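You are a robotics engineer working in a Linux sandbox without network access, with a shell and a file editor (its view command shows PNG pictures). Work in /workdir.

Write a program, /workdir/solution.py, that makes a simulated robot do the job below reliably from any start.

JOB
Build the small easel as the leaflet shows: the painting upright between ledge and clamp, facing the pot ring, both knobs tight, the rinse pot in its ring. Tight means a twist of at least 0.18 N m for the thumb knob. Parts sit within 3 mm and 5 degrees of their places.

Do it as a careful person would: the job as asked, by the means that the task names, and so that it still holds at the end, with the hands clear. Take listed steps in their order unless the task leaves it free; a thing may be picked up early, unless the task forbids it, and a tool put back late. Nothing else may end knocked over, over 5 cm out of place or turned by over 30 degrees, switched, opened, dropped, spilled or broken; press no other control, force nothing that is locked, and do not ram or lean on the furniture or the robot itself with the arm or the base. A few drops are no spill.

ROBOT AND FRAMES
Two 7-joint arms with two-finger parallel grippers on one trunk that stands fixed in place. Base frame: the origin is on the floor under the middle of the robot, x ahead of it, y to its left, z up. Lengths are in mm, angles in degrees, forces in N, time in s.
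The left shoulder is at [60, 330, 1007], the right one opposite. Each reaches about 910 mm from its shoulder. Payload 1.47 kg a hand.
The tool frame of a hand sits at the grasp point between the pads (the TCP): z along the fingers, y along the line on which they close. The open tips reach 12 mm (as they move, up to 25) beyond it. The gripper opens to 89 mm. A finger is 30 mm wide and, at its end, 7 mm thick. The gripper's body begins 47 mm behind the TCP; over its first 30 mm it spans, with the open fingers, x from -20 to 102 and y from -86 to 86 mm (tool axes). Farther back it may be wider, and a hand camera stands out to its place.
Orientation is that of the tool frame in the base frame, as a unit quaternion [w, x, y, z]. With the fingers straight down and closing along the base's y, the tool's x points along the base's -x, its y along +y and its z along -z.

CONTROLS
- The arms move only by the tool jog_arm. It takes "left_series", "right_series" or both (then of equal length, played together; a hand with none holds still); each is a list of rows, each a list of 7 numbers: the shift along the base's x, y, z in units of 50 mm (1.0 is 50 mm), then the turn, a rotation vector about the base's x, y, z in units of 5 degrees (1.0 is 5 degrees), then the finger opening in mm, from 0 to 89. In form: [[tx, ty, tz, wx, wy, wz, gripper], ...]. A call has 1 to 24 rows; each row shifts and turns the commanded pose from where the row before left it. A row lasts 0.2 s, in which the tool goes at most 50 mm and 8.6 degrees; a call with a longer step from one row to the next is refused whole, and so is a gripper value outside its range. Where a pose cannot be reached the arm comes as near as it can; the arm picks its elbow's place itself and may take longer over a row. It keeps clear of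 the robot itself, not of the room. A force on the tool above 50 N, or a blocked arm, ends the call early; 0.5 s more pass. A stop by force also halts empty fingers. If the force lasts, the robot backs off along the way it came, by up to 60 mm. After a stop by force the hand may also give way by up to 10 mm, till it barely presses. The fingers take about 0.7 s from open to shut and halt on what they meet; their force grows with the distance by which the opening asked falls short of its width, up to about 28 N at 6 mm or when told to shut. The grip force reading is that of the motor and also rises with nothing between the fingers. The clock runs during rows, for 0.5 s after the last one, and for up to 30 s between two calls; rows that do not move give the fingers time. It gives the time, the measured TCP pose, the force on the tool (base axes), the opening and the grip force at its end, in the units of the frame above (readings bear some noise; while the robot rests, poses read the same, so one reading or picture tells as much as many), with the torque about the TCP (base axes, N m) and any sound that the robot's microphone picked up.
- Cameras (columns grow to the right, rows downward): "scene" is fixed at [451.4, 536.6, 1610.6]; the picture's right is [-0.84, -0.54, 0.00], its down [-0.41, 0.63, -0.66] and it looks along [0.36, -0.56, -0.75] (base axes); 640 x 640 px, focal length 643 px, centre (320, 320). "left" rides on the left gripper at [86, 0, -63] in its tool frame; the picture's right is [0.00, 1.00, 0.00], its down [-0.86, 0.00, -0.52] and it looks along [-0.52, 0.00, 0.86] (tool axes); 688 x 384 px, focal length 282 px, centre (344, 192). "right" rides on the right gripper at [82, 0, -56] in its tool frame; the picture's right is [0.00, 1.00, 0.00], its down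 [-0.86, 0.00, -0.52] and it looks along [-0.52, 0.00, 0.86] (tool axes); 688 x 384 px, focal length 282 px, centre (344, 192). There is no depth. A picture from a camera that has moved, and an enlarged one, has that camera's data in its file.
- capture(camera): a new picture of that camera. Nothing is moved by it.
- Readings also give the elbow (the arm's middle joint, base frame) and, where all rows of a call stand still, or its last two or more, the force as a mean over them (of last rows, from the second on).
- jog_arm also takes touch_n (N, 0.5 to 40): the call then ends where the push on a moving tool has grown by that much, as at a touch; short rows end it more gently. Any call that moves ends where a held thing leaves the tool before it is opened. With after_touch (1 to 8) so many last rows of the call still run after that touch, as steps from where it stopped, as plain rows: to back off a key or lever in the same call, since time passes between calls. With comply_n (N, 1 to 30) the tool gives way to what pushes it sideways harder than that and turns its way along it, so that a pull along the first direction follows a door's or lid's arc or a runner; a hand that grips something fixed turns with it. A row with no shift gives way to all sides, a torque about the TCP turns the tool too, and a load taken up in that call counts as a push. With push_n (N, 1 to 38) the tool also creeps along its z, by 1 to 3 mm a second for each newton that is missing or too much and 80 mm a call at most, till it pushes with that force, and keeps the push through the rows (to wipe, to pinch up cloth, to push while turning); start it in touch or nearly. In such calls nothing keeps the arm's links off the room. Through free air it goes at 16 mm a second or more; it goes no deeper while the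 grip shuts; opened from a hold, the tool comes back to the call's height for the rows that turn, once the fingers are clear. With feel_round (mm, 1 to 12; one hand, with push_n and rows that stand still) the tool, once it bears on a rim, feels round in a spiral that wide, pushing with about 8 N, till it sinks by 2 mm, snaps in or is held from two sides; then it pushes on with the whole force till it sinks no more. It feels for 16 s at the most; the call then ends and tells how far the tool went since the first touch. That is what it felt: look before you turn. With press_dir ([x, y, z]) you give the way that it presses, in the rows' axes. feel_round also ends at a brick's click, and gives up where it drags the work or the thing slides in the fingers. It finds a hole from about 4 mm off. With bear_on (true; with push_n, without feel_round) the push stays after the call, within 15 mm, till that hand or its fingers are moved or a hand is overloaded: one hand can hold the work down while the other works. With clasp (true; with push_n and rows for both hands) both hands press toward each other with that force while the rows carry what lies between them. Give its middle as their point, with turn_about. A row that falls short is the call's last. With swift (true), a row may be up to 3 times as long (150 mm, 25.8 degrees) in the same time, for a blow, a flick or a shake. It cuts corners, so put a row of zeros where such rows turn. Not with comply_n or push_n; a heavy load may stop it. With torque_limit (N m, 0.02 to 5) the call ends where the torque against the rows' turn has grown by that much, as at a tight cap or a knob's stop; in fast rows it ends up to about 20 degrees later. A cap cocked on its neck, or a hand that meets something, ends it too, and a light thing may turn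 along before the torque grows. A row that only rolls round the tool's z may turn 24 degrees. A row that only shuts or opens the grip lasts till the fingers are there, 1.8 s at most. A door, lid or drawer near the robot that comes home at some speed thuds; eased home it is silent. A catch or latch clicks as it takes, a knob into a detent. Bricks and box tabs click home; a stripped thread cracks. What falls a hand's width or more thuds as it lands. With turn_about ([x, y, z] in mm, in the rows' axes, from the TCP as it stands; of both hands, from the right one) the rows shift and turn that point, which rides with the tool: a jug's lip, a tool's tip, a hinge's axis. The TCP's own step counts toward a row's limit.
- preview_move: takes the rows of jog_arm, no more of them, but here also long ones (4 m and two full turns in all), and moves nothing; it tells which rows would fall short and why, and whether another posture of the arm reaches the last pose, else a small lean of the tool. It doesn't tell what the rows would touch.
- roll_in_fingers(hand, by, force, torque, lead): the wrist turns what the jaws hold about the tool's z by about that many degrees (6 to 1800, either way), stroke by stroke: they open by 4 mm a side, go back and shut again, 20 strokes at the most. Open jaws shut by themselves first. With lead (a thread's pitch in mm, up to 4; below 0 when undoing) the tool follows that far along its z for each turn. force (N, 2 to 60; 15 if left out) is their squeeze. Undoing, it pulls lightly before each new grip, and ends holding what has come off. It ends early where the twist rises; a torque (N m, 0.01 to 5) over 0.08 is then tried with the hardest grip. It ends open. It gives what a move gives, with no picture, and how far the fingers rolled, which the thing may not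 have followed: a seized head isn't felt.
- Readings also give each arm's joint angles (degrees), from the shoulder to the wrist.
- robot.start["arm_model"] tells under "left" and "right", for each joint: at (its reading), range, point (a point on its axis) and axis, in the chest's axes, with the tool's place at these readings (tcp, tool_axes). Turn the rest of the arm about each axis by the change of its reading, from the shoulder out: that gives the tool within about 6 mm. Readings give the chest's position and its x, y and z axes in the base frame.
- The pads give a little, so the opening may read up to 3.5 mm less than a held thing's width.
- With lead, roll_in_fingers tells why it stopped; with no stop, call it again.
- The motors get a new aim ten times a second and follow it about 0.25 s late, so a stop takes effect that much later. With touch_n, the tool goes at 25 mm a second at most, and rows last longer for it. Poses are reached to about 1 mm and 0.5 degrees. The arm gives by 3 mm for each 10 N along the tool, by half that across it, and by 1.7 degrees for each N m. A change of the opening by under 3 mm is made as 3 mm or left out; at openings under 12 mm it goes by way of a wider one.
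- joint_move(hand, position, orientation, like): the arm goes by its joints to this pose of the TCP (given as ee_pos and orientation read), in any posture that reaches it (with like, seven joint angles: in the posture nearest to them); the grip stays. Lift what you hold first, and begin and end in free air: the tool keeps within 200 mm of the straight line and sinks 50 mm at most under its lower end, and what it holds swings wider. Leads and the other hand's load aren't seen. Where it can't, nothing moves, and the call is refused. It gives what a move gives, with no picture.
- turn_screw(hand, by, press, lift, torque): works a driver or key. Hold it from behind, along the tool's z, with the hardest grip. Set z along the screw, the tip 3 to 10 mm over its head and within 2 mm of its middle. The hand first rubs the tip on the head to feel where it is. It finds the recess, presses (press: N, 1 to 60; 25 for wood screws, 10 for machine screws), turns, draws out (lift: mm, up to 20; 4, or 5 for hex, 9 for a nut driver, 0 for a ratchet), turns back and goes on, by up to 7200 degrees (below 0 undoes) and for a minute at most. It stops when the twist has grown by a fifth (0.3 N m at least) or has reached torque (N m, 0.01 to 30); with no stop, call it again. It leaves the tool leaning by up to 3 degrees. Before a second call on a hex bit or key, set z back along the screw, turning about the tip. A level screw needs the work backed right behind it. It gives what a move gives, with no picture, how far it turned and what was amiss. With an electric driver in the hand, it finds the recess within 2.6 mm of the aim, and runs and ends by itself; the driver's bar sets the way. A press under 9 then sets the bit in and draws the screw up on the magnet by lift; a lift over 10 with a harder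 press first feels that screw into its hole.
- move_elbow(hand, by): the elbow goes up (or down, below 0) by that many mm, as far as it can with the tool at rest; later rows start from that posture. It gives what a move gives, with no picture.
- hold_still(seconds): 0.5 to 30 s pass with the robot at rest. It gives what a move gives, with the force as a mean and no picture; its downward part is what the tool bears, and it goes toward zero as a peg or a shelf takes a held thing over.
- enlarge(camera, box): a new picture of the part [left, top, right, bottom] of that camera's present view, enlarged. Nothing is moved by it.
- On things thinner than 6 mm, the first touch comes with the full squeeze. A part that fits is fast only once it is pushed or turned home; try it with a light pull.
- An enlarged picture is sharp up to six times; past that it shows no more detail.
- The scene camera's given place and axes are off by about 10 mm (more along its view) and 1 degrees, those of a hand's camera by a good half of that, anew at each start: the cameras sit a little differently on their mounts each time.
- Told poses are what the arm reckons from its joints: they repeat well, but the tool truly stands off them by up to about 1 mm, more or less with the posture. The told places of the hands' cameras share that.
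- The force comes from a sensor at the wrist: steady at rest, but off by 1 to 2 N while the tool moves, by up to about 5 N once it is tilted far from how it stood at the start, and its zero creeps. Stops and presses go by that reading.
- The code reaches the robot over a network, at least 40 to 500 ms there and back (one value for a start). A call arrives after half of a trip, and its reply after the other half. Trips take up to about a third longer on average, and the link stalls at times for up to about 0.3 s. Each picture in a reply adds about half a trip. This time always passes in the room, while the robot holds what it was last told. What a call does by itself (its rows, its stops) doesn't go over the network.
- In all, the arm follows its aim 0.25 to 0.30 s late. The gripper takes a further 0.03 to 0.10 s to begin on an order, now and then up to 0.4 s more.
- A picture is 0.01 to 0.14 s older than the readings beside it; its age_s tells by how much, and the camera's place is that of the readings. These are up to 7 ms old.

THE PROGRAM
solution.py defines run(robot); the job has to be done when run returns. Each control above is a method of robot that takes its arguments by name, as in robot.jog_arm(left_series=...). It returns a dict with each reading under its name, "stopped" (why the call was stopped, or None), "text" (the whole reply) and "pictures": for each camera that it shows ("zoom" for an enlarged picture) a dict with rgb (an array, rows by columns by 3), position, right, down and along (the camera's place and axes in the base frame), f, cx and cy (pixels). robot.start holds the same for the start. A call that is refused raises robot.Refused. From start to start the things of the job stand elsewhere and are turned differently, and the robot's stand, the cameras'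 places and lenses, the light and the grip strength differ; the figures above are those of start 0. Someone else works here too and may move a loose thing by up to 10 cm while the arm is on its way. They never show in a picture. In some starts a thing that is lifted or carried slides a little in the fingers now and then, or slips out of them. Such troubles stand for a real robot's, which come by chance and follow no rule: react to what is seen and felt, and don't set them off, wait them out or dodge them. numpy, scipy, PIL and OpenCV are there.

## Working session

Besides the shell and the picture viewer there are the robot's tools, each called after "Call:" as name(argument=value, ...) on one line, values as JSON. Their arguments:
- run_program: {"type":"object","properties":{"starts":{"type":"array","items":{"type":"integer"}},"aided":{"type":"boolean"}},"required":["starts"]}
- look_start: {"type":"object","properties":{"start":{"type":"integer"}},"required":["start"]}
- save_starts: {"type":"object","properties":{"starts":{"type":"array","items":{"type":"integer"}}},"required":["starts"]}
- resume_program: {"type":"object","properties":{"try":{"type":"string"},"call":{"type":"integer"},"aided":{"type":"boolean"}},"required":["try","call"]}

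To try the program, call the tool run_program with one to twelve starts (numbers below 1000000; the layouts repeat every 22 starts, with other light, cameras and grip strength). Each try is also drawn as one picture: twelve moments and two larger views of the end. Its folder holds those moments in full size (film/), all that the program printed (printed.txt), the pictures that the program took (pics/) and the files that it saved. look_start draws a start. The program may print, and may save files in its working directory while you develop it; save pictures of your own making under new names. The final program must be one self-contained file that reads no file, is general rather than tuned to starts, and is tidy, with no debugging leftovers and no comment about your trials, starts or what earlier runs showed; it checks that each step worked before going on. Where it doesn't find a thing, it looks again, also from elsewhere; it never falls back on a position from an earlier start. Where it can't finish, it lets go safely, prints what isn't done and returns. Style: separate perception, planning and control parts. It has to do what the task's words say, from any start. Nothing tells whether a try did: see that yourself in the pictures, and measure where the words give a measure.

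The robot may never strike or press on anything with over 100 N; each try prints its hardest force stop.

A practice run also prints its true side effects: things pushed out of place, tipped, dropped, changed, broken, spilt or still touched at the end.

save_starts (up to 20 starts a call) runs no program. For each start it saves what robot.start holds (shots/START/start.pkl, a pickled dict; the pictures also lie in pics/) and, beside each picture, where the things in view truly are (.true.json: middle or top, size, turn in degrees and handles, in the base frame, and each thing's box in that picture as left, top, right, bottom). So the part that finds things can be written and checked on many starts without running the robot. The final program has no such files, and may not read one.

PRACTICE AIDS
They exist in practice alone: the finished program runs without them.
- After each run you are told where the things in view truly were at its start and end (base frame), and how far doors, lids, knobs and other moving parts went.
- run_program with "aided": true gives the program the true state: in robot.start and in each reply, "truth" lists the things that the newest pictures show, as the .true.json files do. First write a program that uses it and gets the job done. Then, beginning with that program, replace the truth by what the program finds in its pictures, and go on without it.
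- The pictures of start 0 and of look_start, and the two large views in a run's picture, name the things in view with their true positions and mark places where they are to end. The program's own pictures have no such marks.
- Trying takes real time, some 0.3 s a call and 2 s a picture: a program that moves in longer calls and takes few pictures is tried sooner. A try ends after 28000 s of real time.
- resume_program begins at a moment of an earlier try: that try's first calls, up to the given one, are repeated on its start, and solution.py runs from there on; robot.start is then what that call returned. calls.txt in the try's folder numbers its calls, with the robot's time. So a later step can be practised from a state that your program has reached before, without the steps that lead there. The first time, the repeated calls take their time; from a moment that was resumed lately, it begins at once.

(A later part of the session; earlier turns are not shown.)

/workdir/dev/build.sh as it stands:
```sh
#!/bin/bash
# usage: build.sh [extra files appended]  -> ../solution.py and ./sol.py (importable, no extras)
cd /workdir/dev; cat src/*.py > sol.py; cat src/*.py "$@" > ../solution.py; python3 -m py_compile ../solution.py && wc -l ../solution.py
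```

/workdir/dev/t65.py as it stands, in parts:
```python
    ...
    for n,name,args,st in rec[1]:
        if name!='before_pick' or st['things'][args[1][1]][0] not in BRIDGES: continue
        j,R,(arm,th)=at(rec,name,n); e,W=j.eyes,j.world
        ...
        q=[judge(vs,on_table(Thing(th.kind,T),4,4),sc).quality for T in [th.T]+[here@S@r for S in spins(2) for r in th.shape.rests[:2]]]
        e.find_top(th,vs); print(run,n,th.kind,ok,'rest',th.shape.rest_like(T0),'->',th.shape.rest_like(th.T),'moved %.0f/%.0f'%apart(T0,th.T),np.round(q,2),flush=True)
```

```bash
cd /workdir/dev; export OMP_NUM_THREADS=1 OPENBLAS_NUM_THREADS=1; sed -e "s/not in BRIDGES/!='ledge'/; s/np.round(q,2)/'margin %.2f'%(max(q[2:])-q[0]),'%.2f'%q[0]/" t65.py > t66.py; R=$(cd ../runs; for d in 03[345]_* ; do [ -f $d/rec.pkl ] && echo $d; done); A=$(echo "$R" | awk 'NR%2'); B=$(echo "$R" | awk 'NR%2==0'); (timeout 70 python3 t66.py $A 040_start102 > /tmp/m1.txt 2>&1 &); timeout 70 python3 t66.py $B 039_start102 > /tmp/m2.txt 2>&1; sleep 5; cat /tmp/m1.txt /tmp/m2.txt | sort -k12 -n | cut -c1-120
```

```text
039_start102 180 ledge True rest 4 -> 4 moved 0/0 margin -0.72 0.72
040_start102 199 ledge True rest 4 -> 4 moved 0/0 margin -0.54 0.70
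034_start88 151 ledge True rest 0 -> 0 moved 0/0 margin -0.36 0.97
033_start82 159 ledge True rest 0 -> 0 moved 0/0 margin -0.30 0.96
034_start90 161 ledge True rest 0 -> 0 moved 0/0 margin -0.28 0.94
034_start87 156 ledge True rest 0 -> 0 moved 0/0 margin -0.27 0.96
034_start91 154 ledge True rest 0 -> 0 moved 0/0 margin -0.27 0.96
033_start1008 166 ledge True rest 0 -> 0 moved 0/0 margin -0.25 0.96
033_start83 154 ledge True rest 0 -> 0 moved 0/0 margin -0.25 0.96
033_start86 158 ledge True rest 0 -> 0 moved 0/0 margin -0.25 0.96
033_start84 152 ledge True rest 0 -> 0 moved 0/0 margin -0.24 0.95
034_start93 176 ledge True rest 0 -> 0 moved 0/0 margin -0.24 0.95
035_start86 149 ledge True rest 0 -> 0 moved 0/0 margin -0.24 0.96
035_start83 164 ledge True rest 0 -> 0 moved 0/0 margin -0.23 0.95
033_start81 151 ledge True rest 0 -> 0 moved 0/0 margin -0.22 0.95
033_start85 153 ledge True rest 0 -> 0 moved 0/0 margin -0.22 0.90
035_start81 153 ledge True rest 0 -> 0 moved 0/0 margin -0.22 0.93
035_start85 180 ledge True rest 0 -> 0 moved 0/0 margin -0.21 0.90
033_start78 165 ledge True rest 0 -> 0 moved 0/0 margin -0.20 0.88
035_start84 186 ledge True rest 0 -> 0 moved 0/0 margin -0.20 0.94
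035_start93 184 ledge True rest 0 -> 0 moved 0/0 margin -0.19 0.93
035_start78 166 ledge True rest 0 -> 0 moved 0/0 margin -0.18 0.87
035_start80 196 ledge True rest 0 -> 0 moved 0/0 margin -0.17 0.87
034_start92 155 ledge True rest 0 -> 0 moved 0/0 margin -0.16 0.89
033_start1008 151 ledge True rest 0 -> 0 moved 0/0 margin -0.15 0.95
034_start89 155 ledge True rest 0 -> 0 moved 0/0 margin -0.12 0.90
034_start94 187 ledge True rest 0 -> 0 moved 0/0 margin -0.12 0.86
040_start102 184 ledge True rest 0 -> 0 moved 0/0 margin -0.08 0.84
039_start102 164 ledge True rest 0 -> 0 moved 0/0 margin -0.07 0.86
039_start102 226 ledge True rest 0 -> 1 moved 17/180 margin 0.25 0.51
039_start102 241 ledge True rest 0 -> 1 moved 17/180 margin 0.28 0.60
039_start102 211 ledge True rest 0 -> 1 moved 16/180 margin 0.29 0.61
040_start102 235 ledge True rest 0 -> 1 moved 17/180 margin 0.35 0.60
```

```bash
cd /workdir/dev; ./build.sh; rm -rf src_041; cp -r src src_041; cp ../solution.py final_041.py; awk 'length>110{print FILENAME": "FNR": "length}' ../solution.py; md5sum ../solution.py; cat chk.py
```

```text
2790 ../solution.py
344d85bb28fc22ed151f161b7b2c018d  ../solution.py
# end truth (base, masts, spacers, ledge, painting, clamp, rail, pot, knobs) against the seats
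import sys,re; from sol import *
np.set_printoptions(precision=1,suppress=True)
ORDER='base mast spacer mast spacer ledge painting clamp rail pot knob knob'.split()
for line in open(sys.argv[1]):
    name,rest=line.split(':'); rows=[list(map(float,r.split())) for r in rest.split(';')]
    best=None
    for dyaw in np.arange(-.5,.51,.1):
        B=shift(*rows[0][:2],TABLE_Z)@turn(Z,rows[0][3]+dyaw); w=World({}); w.things=[Thing('base',B)]
        for k in(0,1):
            t=Thing('mast',seat_for(w,'mast',k).T); t.place=k; w.things.append(t)
        out=[]
        for kind,r in zip(ORDER[1:],rows[1:]):
            m=SHAPES[kind].middle
            d=min((B[:3,:3].T@(r[:3]-apply(seat_for(w,kind,k).T,m)) for k in(0,1)),key=norm)
            period=dict(mast=90,spacer=90,rail=180,pot=1,knob=1).get(kind,360)
            out.append((kind,d,abs((r[3]-rows[0][3]+period/2)%period-period/2)))
        s=sum(d@d for _,d,_ in out)
        if not best or s<best[0]: best=s,out
    k,d,_=max(best[1],key=lambda o:norm(o[1]))
    print(name,'worst',k,d,'%.1f mm'%norm(d),'| worst turn %.0f'%max(o[2] for o in best[1]),'|',' '.join('%s%.1f'%(o[0][:2],norm(o[1])) for o in best[1]))
```

Call:
run_program(starts=[111,112,113,114,115,116,117,118])

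```text
start 111: the program ran to its end; ended at 754 s after 380 calls; force stops 0; side effects: none; picture: runs/041_start111/film.png
truly, at the start (base frame, mm): easel base middle [655.0, -98.0, 769.0], turned -89.0 degrees; easel mast middle [685.0, 58.0, 748.0], turned -92.0 degrees; spacer block middle [596.0, 206.0, 753.0], turned -72.0 degrees; easel mast middle [748.0, -259.0, 748.0], turned -88.0 degrees; spacer block middle [651.0, 308.0, 753.0], turned -78.0 degrees; canvas ledge middle [756.0, 143.0, 750.0], turned 9.0 degrees; balloon painting middle [818.0, -434.0, 813.0], turned -100.0 degrees; canvas clamp middle [663.0, -362.0, 750.0], turned 9.0 degrees; head rail middle [662.0, -456.0, 747.0], turned -18.0 degrees; rinse pot middle [731.0, 254.0, 765.0], turned -86.0 degrees; thumb knob middle [568.0, 134.0, 749.0], turned -87.0 degrees; thumb knob middle [797.0, 255.0, 749.0], turned -56.0 degrees; canvas stand middle [818.0, -434.0, 760.0], turned -100.0 degrees
truly, at the end (base frame, mm): easel base middle [604.0, -117.0, 769.0], turned 30.0 degrees; easel mast middle [631.0, -53.0, 889.0], turned -60.0 degrees; spacer block middle [544.0, -121.0, 807.0], turned -150.0 degrees; easel mast middle [536.0, -107.0, 889.0], turned 30.0 degrees; spacer block middle [640.0, -66.0, 807.0], turned -60.0 degrees; canvas ledge middle [593.0, -96.0, 832.0], turned 30.0 degrees; balloon painting middle [591.0, -93.0, 901.0], turned 30.0 degrees; canvas clamp middle [580.0, -72.0, 966.0], turned 30.0 degrees; head rail middle [572.0, -61.0, 1002.0], turned 30.0 degrees; rinse pot middle [731.0, 254.0, 765.0], turned -86.0 degrees; thumb knob middle [619.0, -31.0, 1017.0], turned -157.0 degrees; thumb knob middle [543.0, 110.0, 749.0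], turned 25.0 degrees; canvas stand middle [812.0, -433.0, 760.0], turned -99.0 degrees
Trouble: the clamp could not be gripped
Trouble: the clamp lies elsewhere
Trouble: the knob slipped out of the left hand
Trouble: the knob cannot be reached
Trouble: the knob cannot be reached
Trouble: the knob cannot be reached
Trouble: the knob cannot be reached
Trouble: the knob cannot be reached
Trouble: the knob cannot be reached
Trouble: the knob cannot be reached
Not done: knob, pot

start 112: the program ran to its end; ended at 147 s after 66 calls; force stops 0; side effects: mast is still touched; picture: runs/041_start112/film.png
truly, at the start (base frame, mm): easel base middle [684.0, -106.0, 769.0], turned -78.0 degrees; easel mast middle [684.0, 72.0, 748.0], turned -98.0 degrees; spacer block middle [527.0, 168.0, 753.0], turned -111.0 degrees; easel mast middle [770.0, -277.0, 748.0], turned -90.0 degrees; spacer block middle [571.0, 307.0, 753.0], turned -101.0 degrees; canvas ledge middle [699.0, 148.0, 750.0], turned -3.0 degrees; balloon painting middle [837.0, -478.0, 813.0], turned -125.0 degrees; canvas clamp middle [638.0, -346.0, 750.0], turned 11.0 degrees; head rail middle [638.0, -471.0, 747.0], turned -21.0 degrees; rinse pot middle [762.0, 235.0, 765.0], turned -117.0 degrees; thumb knob middle [650.0, 218.0, 749.0], turned -93.0 degrees; thumb knob middle [654.0, 306.0, 749.0], turned -55.0 degrees; canvas stand middle [837.0, -478.0, 760.0], turned -125.0 degrees
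truly, at the end (base frame, mm): easel base middle [658.0, -141.0, 769.0], turned 29.0 degrees; easel mast middle [627.0, -30.0, 950.0], turned -60.0 degrees; spacer block middle [527.0, 168.0, 753.0], turned -111.0 degrees; easel mast middle [770.0, -277.0, 748.0], turned -90.0 degrees; spacer block middle [571.0, 307.0, 753.0], turned -101.0 degrees; canvas ledge middle [699.0, 148.0, 750.0], turned -3.0 degrees; balloon painting middle [837.0, -478.0, 813.0], turned -125.0 degrees; canvas clamp middle [638.0, -346.0, 750.0], turned 11.0 degrees; rinse pot middle [762.0, 235.0, 765.0], turned -117.0 degrees; thumb knob middle [650.0, 218.0, 749.0], turned -93.0 degrees; thumb knob middle [654.0, 306.0, 749.0], turned -55.0 degrees; canvas stand middle [837.0, -478.0, 760.0], turned -125.0 degrees; leaflet middle [972.0, 191.0, 873.0], turned -86.0 degrees
Trouble: the mast is far from where it should be
Trouble: no room to put the mast down
Trouble: no room to put the mast down
Trouble: no room to put the mast down
Trouble: no room to put the mast down
Trouble: no room to put the mast down
Trouble: no room to put the mast down
Trouble: no room to put the mast down
Trouble: no room to put the mast down
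Trouble: no room to put the mast down
Trouble: no room to put the mast down
Trouble: no room to put the mast down
Trouble: no room to put the mast down
Trouble: no room to put the mast down
Trouble: no room to put the mast down
Trouble: no room to put the mast down
Not done: mast, mast, spacer, spacer, ledge, painting, clamp, rail, knob, knob, pot, hands clear

start 113: the program ran to its end; ended at 1029 s after 474 calls; force stops 0; side effects: none; picture: runs/041_start113/film.png
truly, at the start (base frame, mm): easel base middle [672.0, -122.0, 769.0], turned -85.0 degrees; easel mast middle [633.0, 58.0, 748.0], turned -90.0 degrees; spacer block middle [511.0, 206.0, 753.0], turned -95.0 degrees; easel mast middle [744.0, -275.0, 748.0], turned -90.0 degrees; spacer block middle [572.0, 252.0, 753.0], turned -92.0 degrees; canvas ledge middle [661.0, 152.0, 750.0], turned -5.0 degrees; balloon painting middle [817.0, -425.0, 813.0], turned -102.0 degrees; canvas clamp middle [598.0, -364.0, 750.0], turned 4.0 degrees; head rail middle [654.0, -464.0, 747.0], turned -29.0 degrees; rinse pot middle [739.0, 277.0, 765.0], turned -63.0 degrees; thumb knob middle [653.0, 234.0, 749.0], turned -99.0 degrees; thumb knob middle [672.0, 298.0, 749.0], turned -75.0 degrees
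truly, at the end (base frame, mm): easel base middle [605.0, -106.0, 769.0], turned 25.0 degrees; easel mast middle [637.0, -44.0, 889.0], turned -65.0 degrees; spacer block middle [544.0, -105.0, 807.0], turned -155.0 degrees; easel mast middle [537.0, -91.0, 889.0], turned 24.0 degrees; spacer block middle [644.0, -59.0, 807.0], turned -65.0 degrees; canvas ledge middle [595.0, -85.0, 832.0], turned 25.0 degrees; balloon painting middle [592.0, -81.0, 901.0], turned 25.0 degrees; canvas clamp middle [583.0, -61.0, 966.0], turned 25.0 degrees; head rail middle [577.0, -48.0, 1002.0], turned 25.0 degrees; rinse pot middle [692.0, -126.0, 781.0], turned 16.0 degrees; thumb knob middle [527.0, -68.0, 1017.0], turned -168.0 degrees; thumb knob middle [626.0, -22.0, 1017.0], turned -90.0 degrees; canvas stand middle [812.0, -424.0, 760.0], turned -102.0 degrees
Trouble: the mast could not be gripped
Trouble: the mast lies elsewhere
The easel is built.

start 114: the program ran to its end; ended at 905 s after 424 calls; force stops 0; side effects: none; picture: runs/041_start114/film.png
truly, at the start (base frame, mm): easel base middle [655.0, -106.0, 769.0], turned -85.0 degrees; easel mast middle [670.0, 61.0, 748.0], turned -88.0 degrees; spacer block middle [542.0, 228.0, 753.0], turned -96.0 degrees; easel mast middle [702.0, -277.0, 748.0], turned -93.0 degrees; spacer block middle [645.0, 298.0, 753.0], turned -106.0 degrees; canvas ledge middle [699.0, 144.0, 750.0], turned -8.0 degrees; balloon painting middle [897.0, -445.0, 813.0], turned -71.0 degrees; canvas clamp middle [741.0, -353.0, 750.0], turned -10.0 degrees; head rail middle [626.0, -452.0, 747.0], turned 24.0 degrees; rinse pot middle [737.0, 242.0, 765.0], turned -66.0 degrees; thumb knob middle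 [645.0, 228.0, 749.0], turned -96.0 degrees; thumb knob middle [768.0, 319.0, 749.0], turned -98.0 degrees; canvas stand middle [897.0, -445.0, 760.0], turned -71.0 degrees
truly, at the end (base frame, mm): easel base middle [604.0, -105.0, 769.0], turned 20.0 degrees; easel mast middle [539.0, -84.0, 889.0], turned 19.0 degrees; spacer block middle [648.0, -62.0, 807.0], turned -70.0 degrees; easel mast middle [642.0, -47.0, 889.0], turned 20.0 degrees; spacer block middle [544.0, -99.0, 807.0], turned -70.0 degrees; canvas ledge middle [597.0, -83.0, 832.0], turned 20.0 degrees; balloon painting middle [596.0, -80.0, 901.0], turned 20.0 degrees; canvas clamp middle [587.0, -59.0, 967.0], turned 20.0 degrees; head rail middle [583.0, -45.0, 1002.0], turned 20.0 degrees; rinse pot middle [690.0, -133.0, 781.0], turned -7.0 degrees; thumb knob middle [634.0, -24.0, 1017.0], turned -168.0 degrees; thumb knob middle [530.0, -62.0, 1017.0], turned -179.0 degrees
The easel is built.

start 115: the program ran to its end; ended at 999 s after 446 calls; force stops 0; side effects: none; picture: runs/041_start115/film.png
truly, at the start (base frame, mm): easel base middle [686.0, -101.0, 769.0], turned -109.0 degrees; easel mast middle [699.0, 71.0, 748.0], turned -92.0 degrees; spacer block middle [597.0, 236.0, 753.0], turned -93.0 degrees; easel mast middle [666.0, -288.0, 748.0], turned -81.0 degrees; spacer block middle [564.0, 295.0, 753.0], turned -57.0 degrees; canvas ledge middle [647.0, 141.0, 750.0], turned 3.0 degrees; balloon painting middle [786.0, -478.0, 813.0], turned -93.0 degrees; canvas clamp middle [602.0, -359.0, 750.0], turned -2.0 degrees; head rail middle [641.0, -453.0, 747.0], turned -18.0 degrees; rinse pot middle [769.0, 274.0, 765.0], turned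 -60.0 degrees; thumb knob middle [655.0, 215.0, 749.0], turned -101.0 degrees; thumb knob middle [654.0, 310.0, 749.0], turned -101.0 degrees; canvas stand middle [786.0, -478.0, 760.0], turned -93.0 degrees
truly, at the end (base frame, mm): easel base middle [605.0, -92.0, 769.0], turned 30.0 degrees; easel mast middle [632.0, -29.0, 889.0], turned -60.0 degrees; spacer block middle [640.0, -42.0, 807.0], turned -60.0 degrees; easel mast middle [536.0, -83.0, 889.0], turned 29.0 degrees; spacer block middle [544.0, -97.0, 807.0], turned -150.0 degrees; canvas ledge middle [593.0, -72.0, 832.0], turned 30.0 degrees; balloon painting middle [591.0, -69.0, 901.0], turned 30.0 degrees; canvas clamp middle [580.0, -49.0, 966.0], turned 30.0 degrees; head rail middle [573.0, -37.0, 1002.0], turned 30.0 degrees; rinse pot middle [694.0, -106.0, 781.0], turned 27.0 degrees; thumb knob middle [524.0, -62.0, 1017.0], turned -179.0 degrees; thumb knob middle [620.0, -7.0, 1017.0], turned -167.0 degrees; canvas stand middle [783.0, -478.0, 760.0], turned -93.0 degrees
The easel is built.

start 116: the program ran to its end; ended at 2093 s after 1259 calls; force stops 0; side effects: none; picture: runs/041_start116/film.png
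truly, at the start (base frame, mm): easel base middle [662.0, -100.0, 769.0], turned -87.0 degrees; easel mast middle [728.0, 61.0, 748.0], turned -94.0 degrees; spacer block middle [629.0, 219.0, 753.0], turned -124.0 degrees; easel mast middle [656.0, -252.0, 748.0], turned -90.0 degrees; spacer block middle [542.0, 308.0, 753.0], turned -114.0 degrees; canvas ledge middle [749.0, 140.0, 750.0], turned -8.0 degrees; balloon painting middle [809.0, -478.0, 813.0], turned -69.0 degrees; canvas clamp middle [616.0, -357.0, 750.0], turned 8.0 degrees; head rail middle [624.0, -475.0, 747.0], turned 21.0 degrees; rinse pot middle [731.0, 280.0, 765.0], turned -74.0 degrees; thumb knob middle [562.0, 118.0, 749.0], turned -118.0 degrees; thumb knob middle [769.0, 214.0, 749.0], turned -87.0 degrees; canvas stand middle [809.0, -478.0, 760.0], turned -69.0 degrees
truly, at the end (base frame, mm): easel base middle [604.0, -92.0, 769.0], turned 25.0 degrees; easel mast middle [537.0, -77.0, 889.0], turned -156.0 degrees; spacer block middle [644.0, -45.0, 807.0], turned -65.0 degrees; easel mast middle [637.0, -31.0, 889.0], turned 24.0 degrees; spacer block middle [543.0, -92.0, 807.0], turned -64.0 degrees; canvas ledge middle [595.0, -71.0, 832.0], turned 25.0 degrees; balloon painting middle [593.0, -68.0, 901.0], turned 25.0 degrees; canvas clamp middle [583.0, -48.0, 967.0], turned 25.0 degrees; head rail middle [577.0, -35.0, 1002.0], turned 25.0 degrees; rinse pot middle [692.0, -113.0, 781.0], turned -14.0 degrees; thumb knob middle [626.0, -9.0, 1017.0], turned -119.0 degrees; thumb knob middle [527.0, -55.0, 1017.0], turned 44.0 degrees; canvas stand middle [809.0, -478.0, 760.0], turned -69.0 degrees
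Trouble: the mast could not be gripped
Trouble: the mast lies elsewhere
Trouble: the knob does not go into its place
Trouble: the knob does not go into its place
Trouble: the knob does not go into its place
Trouble: the knob does not go into its place
The easel is built.

start 117: the program ran to its end; ended at 1214 s after 566 calls; force stops 0; side effects: none; picture: runs/041_start117/film.png
truly, at the start (base frame, mm): easel base middle [666.0, -99.0, 769.0], turned -112.0 degrees; easel mast middle [653.0, 76.0, 748.0], turned -91.0 degrees; spacer block middle [528.0, 130.0, 753.0], turned -71.0 degrees; easel mast middle [670.0, -276.0, 748.0], turned -91.0 degrees; spacer block middle [527.0, 215.0, 753.0], turned -112.0 degrees; canvas ledge middle [739.0, 159.0, 750.0], turned 2.0 degrees; balloon painting middle [866.0, -421.0, 813.0], turned -72.0 degrees; canvas clamp middle [588.0, -347.0, 750.0], turned 9.0 degrees; head rail middle [604.0, -471.0, 747.0], turned 6.0 degrees; rinse pot middle [784.0, 289.0, 765.0], turned -77.0 degrees; thumb knob middle [580.0, 145.0, 749.0], turned -106.0 degrees; thumb knob middle [720.0, 324.0, 749.0], turned -63.0 degrees
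truly, at the end (base frame, mm): easel base middle [604.0, -86.0, 769.0], turned 20.0 degrees; easel mast middle [538.0, -65.0, 889.0], turned -160.0 degrees; spacer block middle [544.0, -80.0, 807.0], turned -70.0 degrees; easel mast middle [642.0, -27.0, 889.0], turned 20.0 degrees; spacer block middle [647.0, -42.0, 807.0], turned -70.0 degrees; canvas ledge middle [597.0, -64.0, 832.0], turned 20.0 degrees; balloon painting middle [596.0, -60.0, 901.0], turned 20.0 degrees; canvas clamp middle [586.0, -39.0, 966.0], turned 20.0 degrees; head rail middle [582.0, -26.0, 1002.0], turned 21.0 degrees; rinse pot middle [690.0, -114.0, 781.0], turned -8.0 degrees; thumb knob middle [529.0, -42.0, 1017.0], turned -116.0 degrees; thumb knob middle [633.0, -4.0, 1017.0], turned -79.0 degrees; canvas stand middle [857.0, -423.0, 760.0], turned -73.0 degrees
Trouble: the mast does not go into its place
Trouble: the spacer could not be gripped
Trouble: the spacer lies elsewhere
Trouble: the clamp slipped out of the right hand
The easel is built.

start 118: the program ran to its end; ended at 939 s after 428 calls; force stops 0; side effects: none; picture: runs/041_start118/film.png
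truly, at the start (base frame, mm): easel base middle [707.0, -102.0, 769.0], turned -74.0 degrees; easel mast middle [685.0, 81.0, 748.0], turned -92.0 degrees; spacer block middle [534.0, 143.0, 753.0], turned -58.0 degrees; easel mast middle [709.0, -278.0, 748.0], turned -91.0 degrees; spacer block middle [534.0, 218.0, 753.0], turned -118.0 degrees; canvas ledge middle [735.0, 145.0, 750.0], turned 5.0 degrees; balloon painting middle [928.0, -420.0, 813.0], turned -54.0 degrees; canvas clamp middle [740.0, -355.0, 750.0], turned -15.0 degrees; head rail middle [598.0, -452.0, 747.0], turned -8.0 degrees; rinse pot middle [775.0, 272.0, 765.0], turned -67.0 degrees; thumb knob middle [657.0, 228.0, 749.0], turned -56.0 degrees; thumb knob middle [637.0, 280.0, 749.0], turned -93.0 degrees
truly, at the end (base frame, mm): easel base middle [605.0, -91.0, 769.0], turned 25.0 degrees; easel mast middle [637.0, -30.0, 889.0], turned -66.0 degrees; spacer block middle [544.0, -91.0, 807.0], turned -65.0 degrees; easel mast middle [538.0, -76.0, 889.0], turned 24.0 degrees; spacer block middle [644.0, -44.0, 807.0], turned -66.0 degrees; canvas ledge middle [596.0, -70.0, 832.0], turned 25.0 degrees; balloon painting middle [593.0, -67.0, 901.0], turned 25.0 degrees; canvas clamp middle [584.0, -46.0, 966.0], turned 25.0 degrees; head rail middle [578.0, -33.0, 1002.0], turned 25.0 degrees; rinse pot middle [693.0, -112.0, 781.0], turned -2.0 degrees; thumb knob middle [527.0, -54.0, 1017.0], turned -151.0 degrees; thumb knob middle [627.0, -8.0, 1017.0], turned -177.0 degrees
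The easel is built.
```

```bash
cd /workdir/runs; tail -25 041_start112/calls.txt | cut -c1-220; echo; tail -40 041_start111/calls.txt | cut -c1-200; ls 041_start112/pics | tail -12; ls 041_start111/pics | tail -12
```

```text
42 109.1 s jog_arm
43 111.7 s jog_arm
44 113.9 s jog_arm
45 115.8 s jog_arm
46 116.2 s capture
47 116.7 s capture
48 121.0 s joint_move
49 122.3 s joint_move
50 125.2 s joint_move
51 126.5 s jog_arm
52 126.9 s capture
53 127.4 s capture
54 129.3 s enlarge
55 129.8 s enlarge
56 133.1 s jog_arm
57 133.4 s capture
58 135.2 s jog_arm
59 137.3 s jog_arm
60 142.1 s joint_move
61 143.4 s joint_move
62 143.8 s capture
63 144.4 s enlarge
64 144.9 s enlarge
65 145.7 s enlarge
66 146.2 s enlarge

341 661.5 s jog_arm
342 663.0 s jog_arm
343 663.9 s jog_arm
344 664.9 s joint_move
345 666.3 s joint_move
346 667.6 s jog_arm
347 670.6 s jog_arm
348 672.3 s jog_arm
349 673.8 s jog_arm
350 676.1 s joint_move
351 680.0 s joint_move
352 680.0 s enlarge
353 682.3 s joint_move
354 682.4 s enlarge
355 682.6 s enlarge
356 687.7 s joint_move
357 688.8 s jog_arm
358 688.9 s capture
359 689.0 s capture
360 692.4 s jog_arm
361 692.5 s capture
362 693.8 s jog_arm
363 695.7 s jog_arm
364 696.8 s joint_move
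365 700.3 s joint_move
366 701.5 s jog_arm
367 703.5 s joint_move
368 703.6 s enlarge
369 707.5 s joint_move
370 710.1 s joint_move
371 710.2 s enlarge
372 710.4 s enlarge
373 713.4 s joint_move
374 713.6 s capture
375 716.1 s joint_move
376 716.2 s capture
377 716.3 s enlarge
378 750.0 s joint_move
379 751.8 s joint_move
380 754.2 s joint_move
070_left.json
070_left.png
077_left.json
077_left.png
078_zoom.json
078_zoom.png
079_zoom.json
079_zoom.png
080_zoom.json
080_zoom.png
081_zoom.json
081_zoom.png
404_zoom.json
404_zoom.png
407_zoom.json
407_zoom.png
408_zoom.json
408_zoom.png
410_left.json
410_left.png
412_right.json
412_right.png
413_zoom.json
413_zoom.png
```

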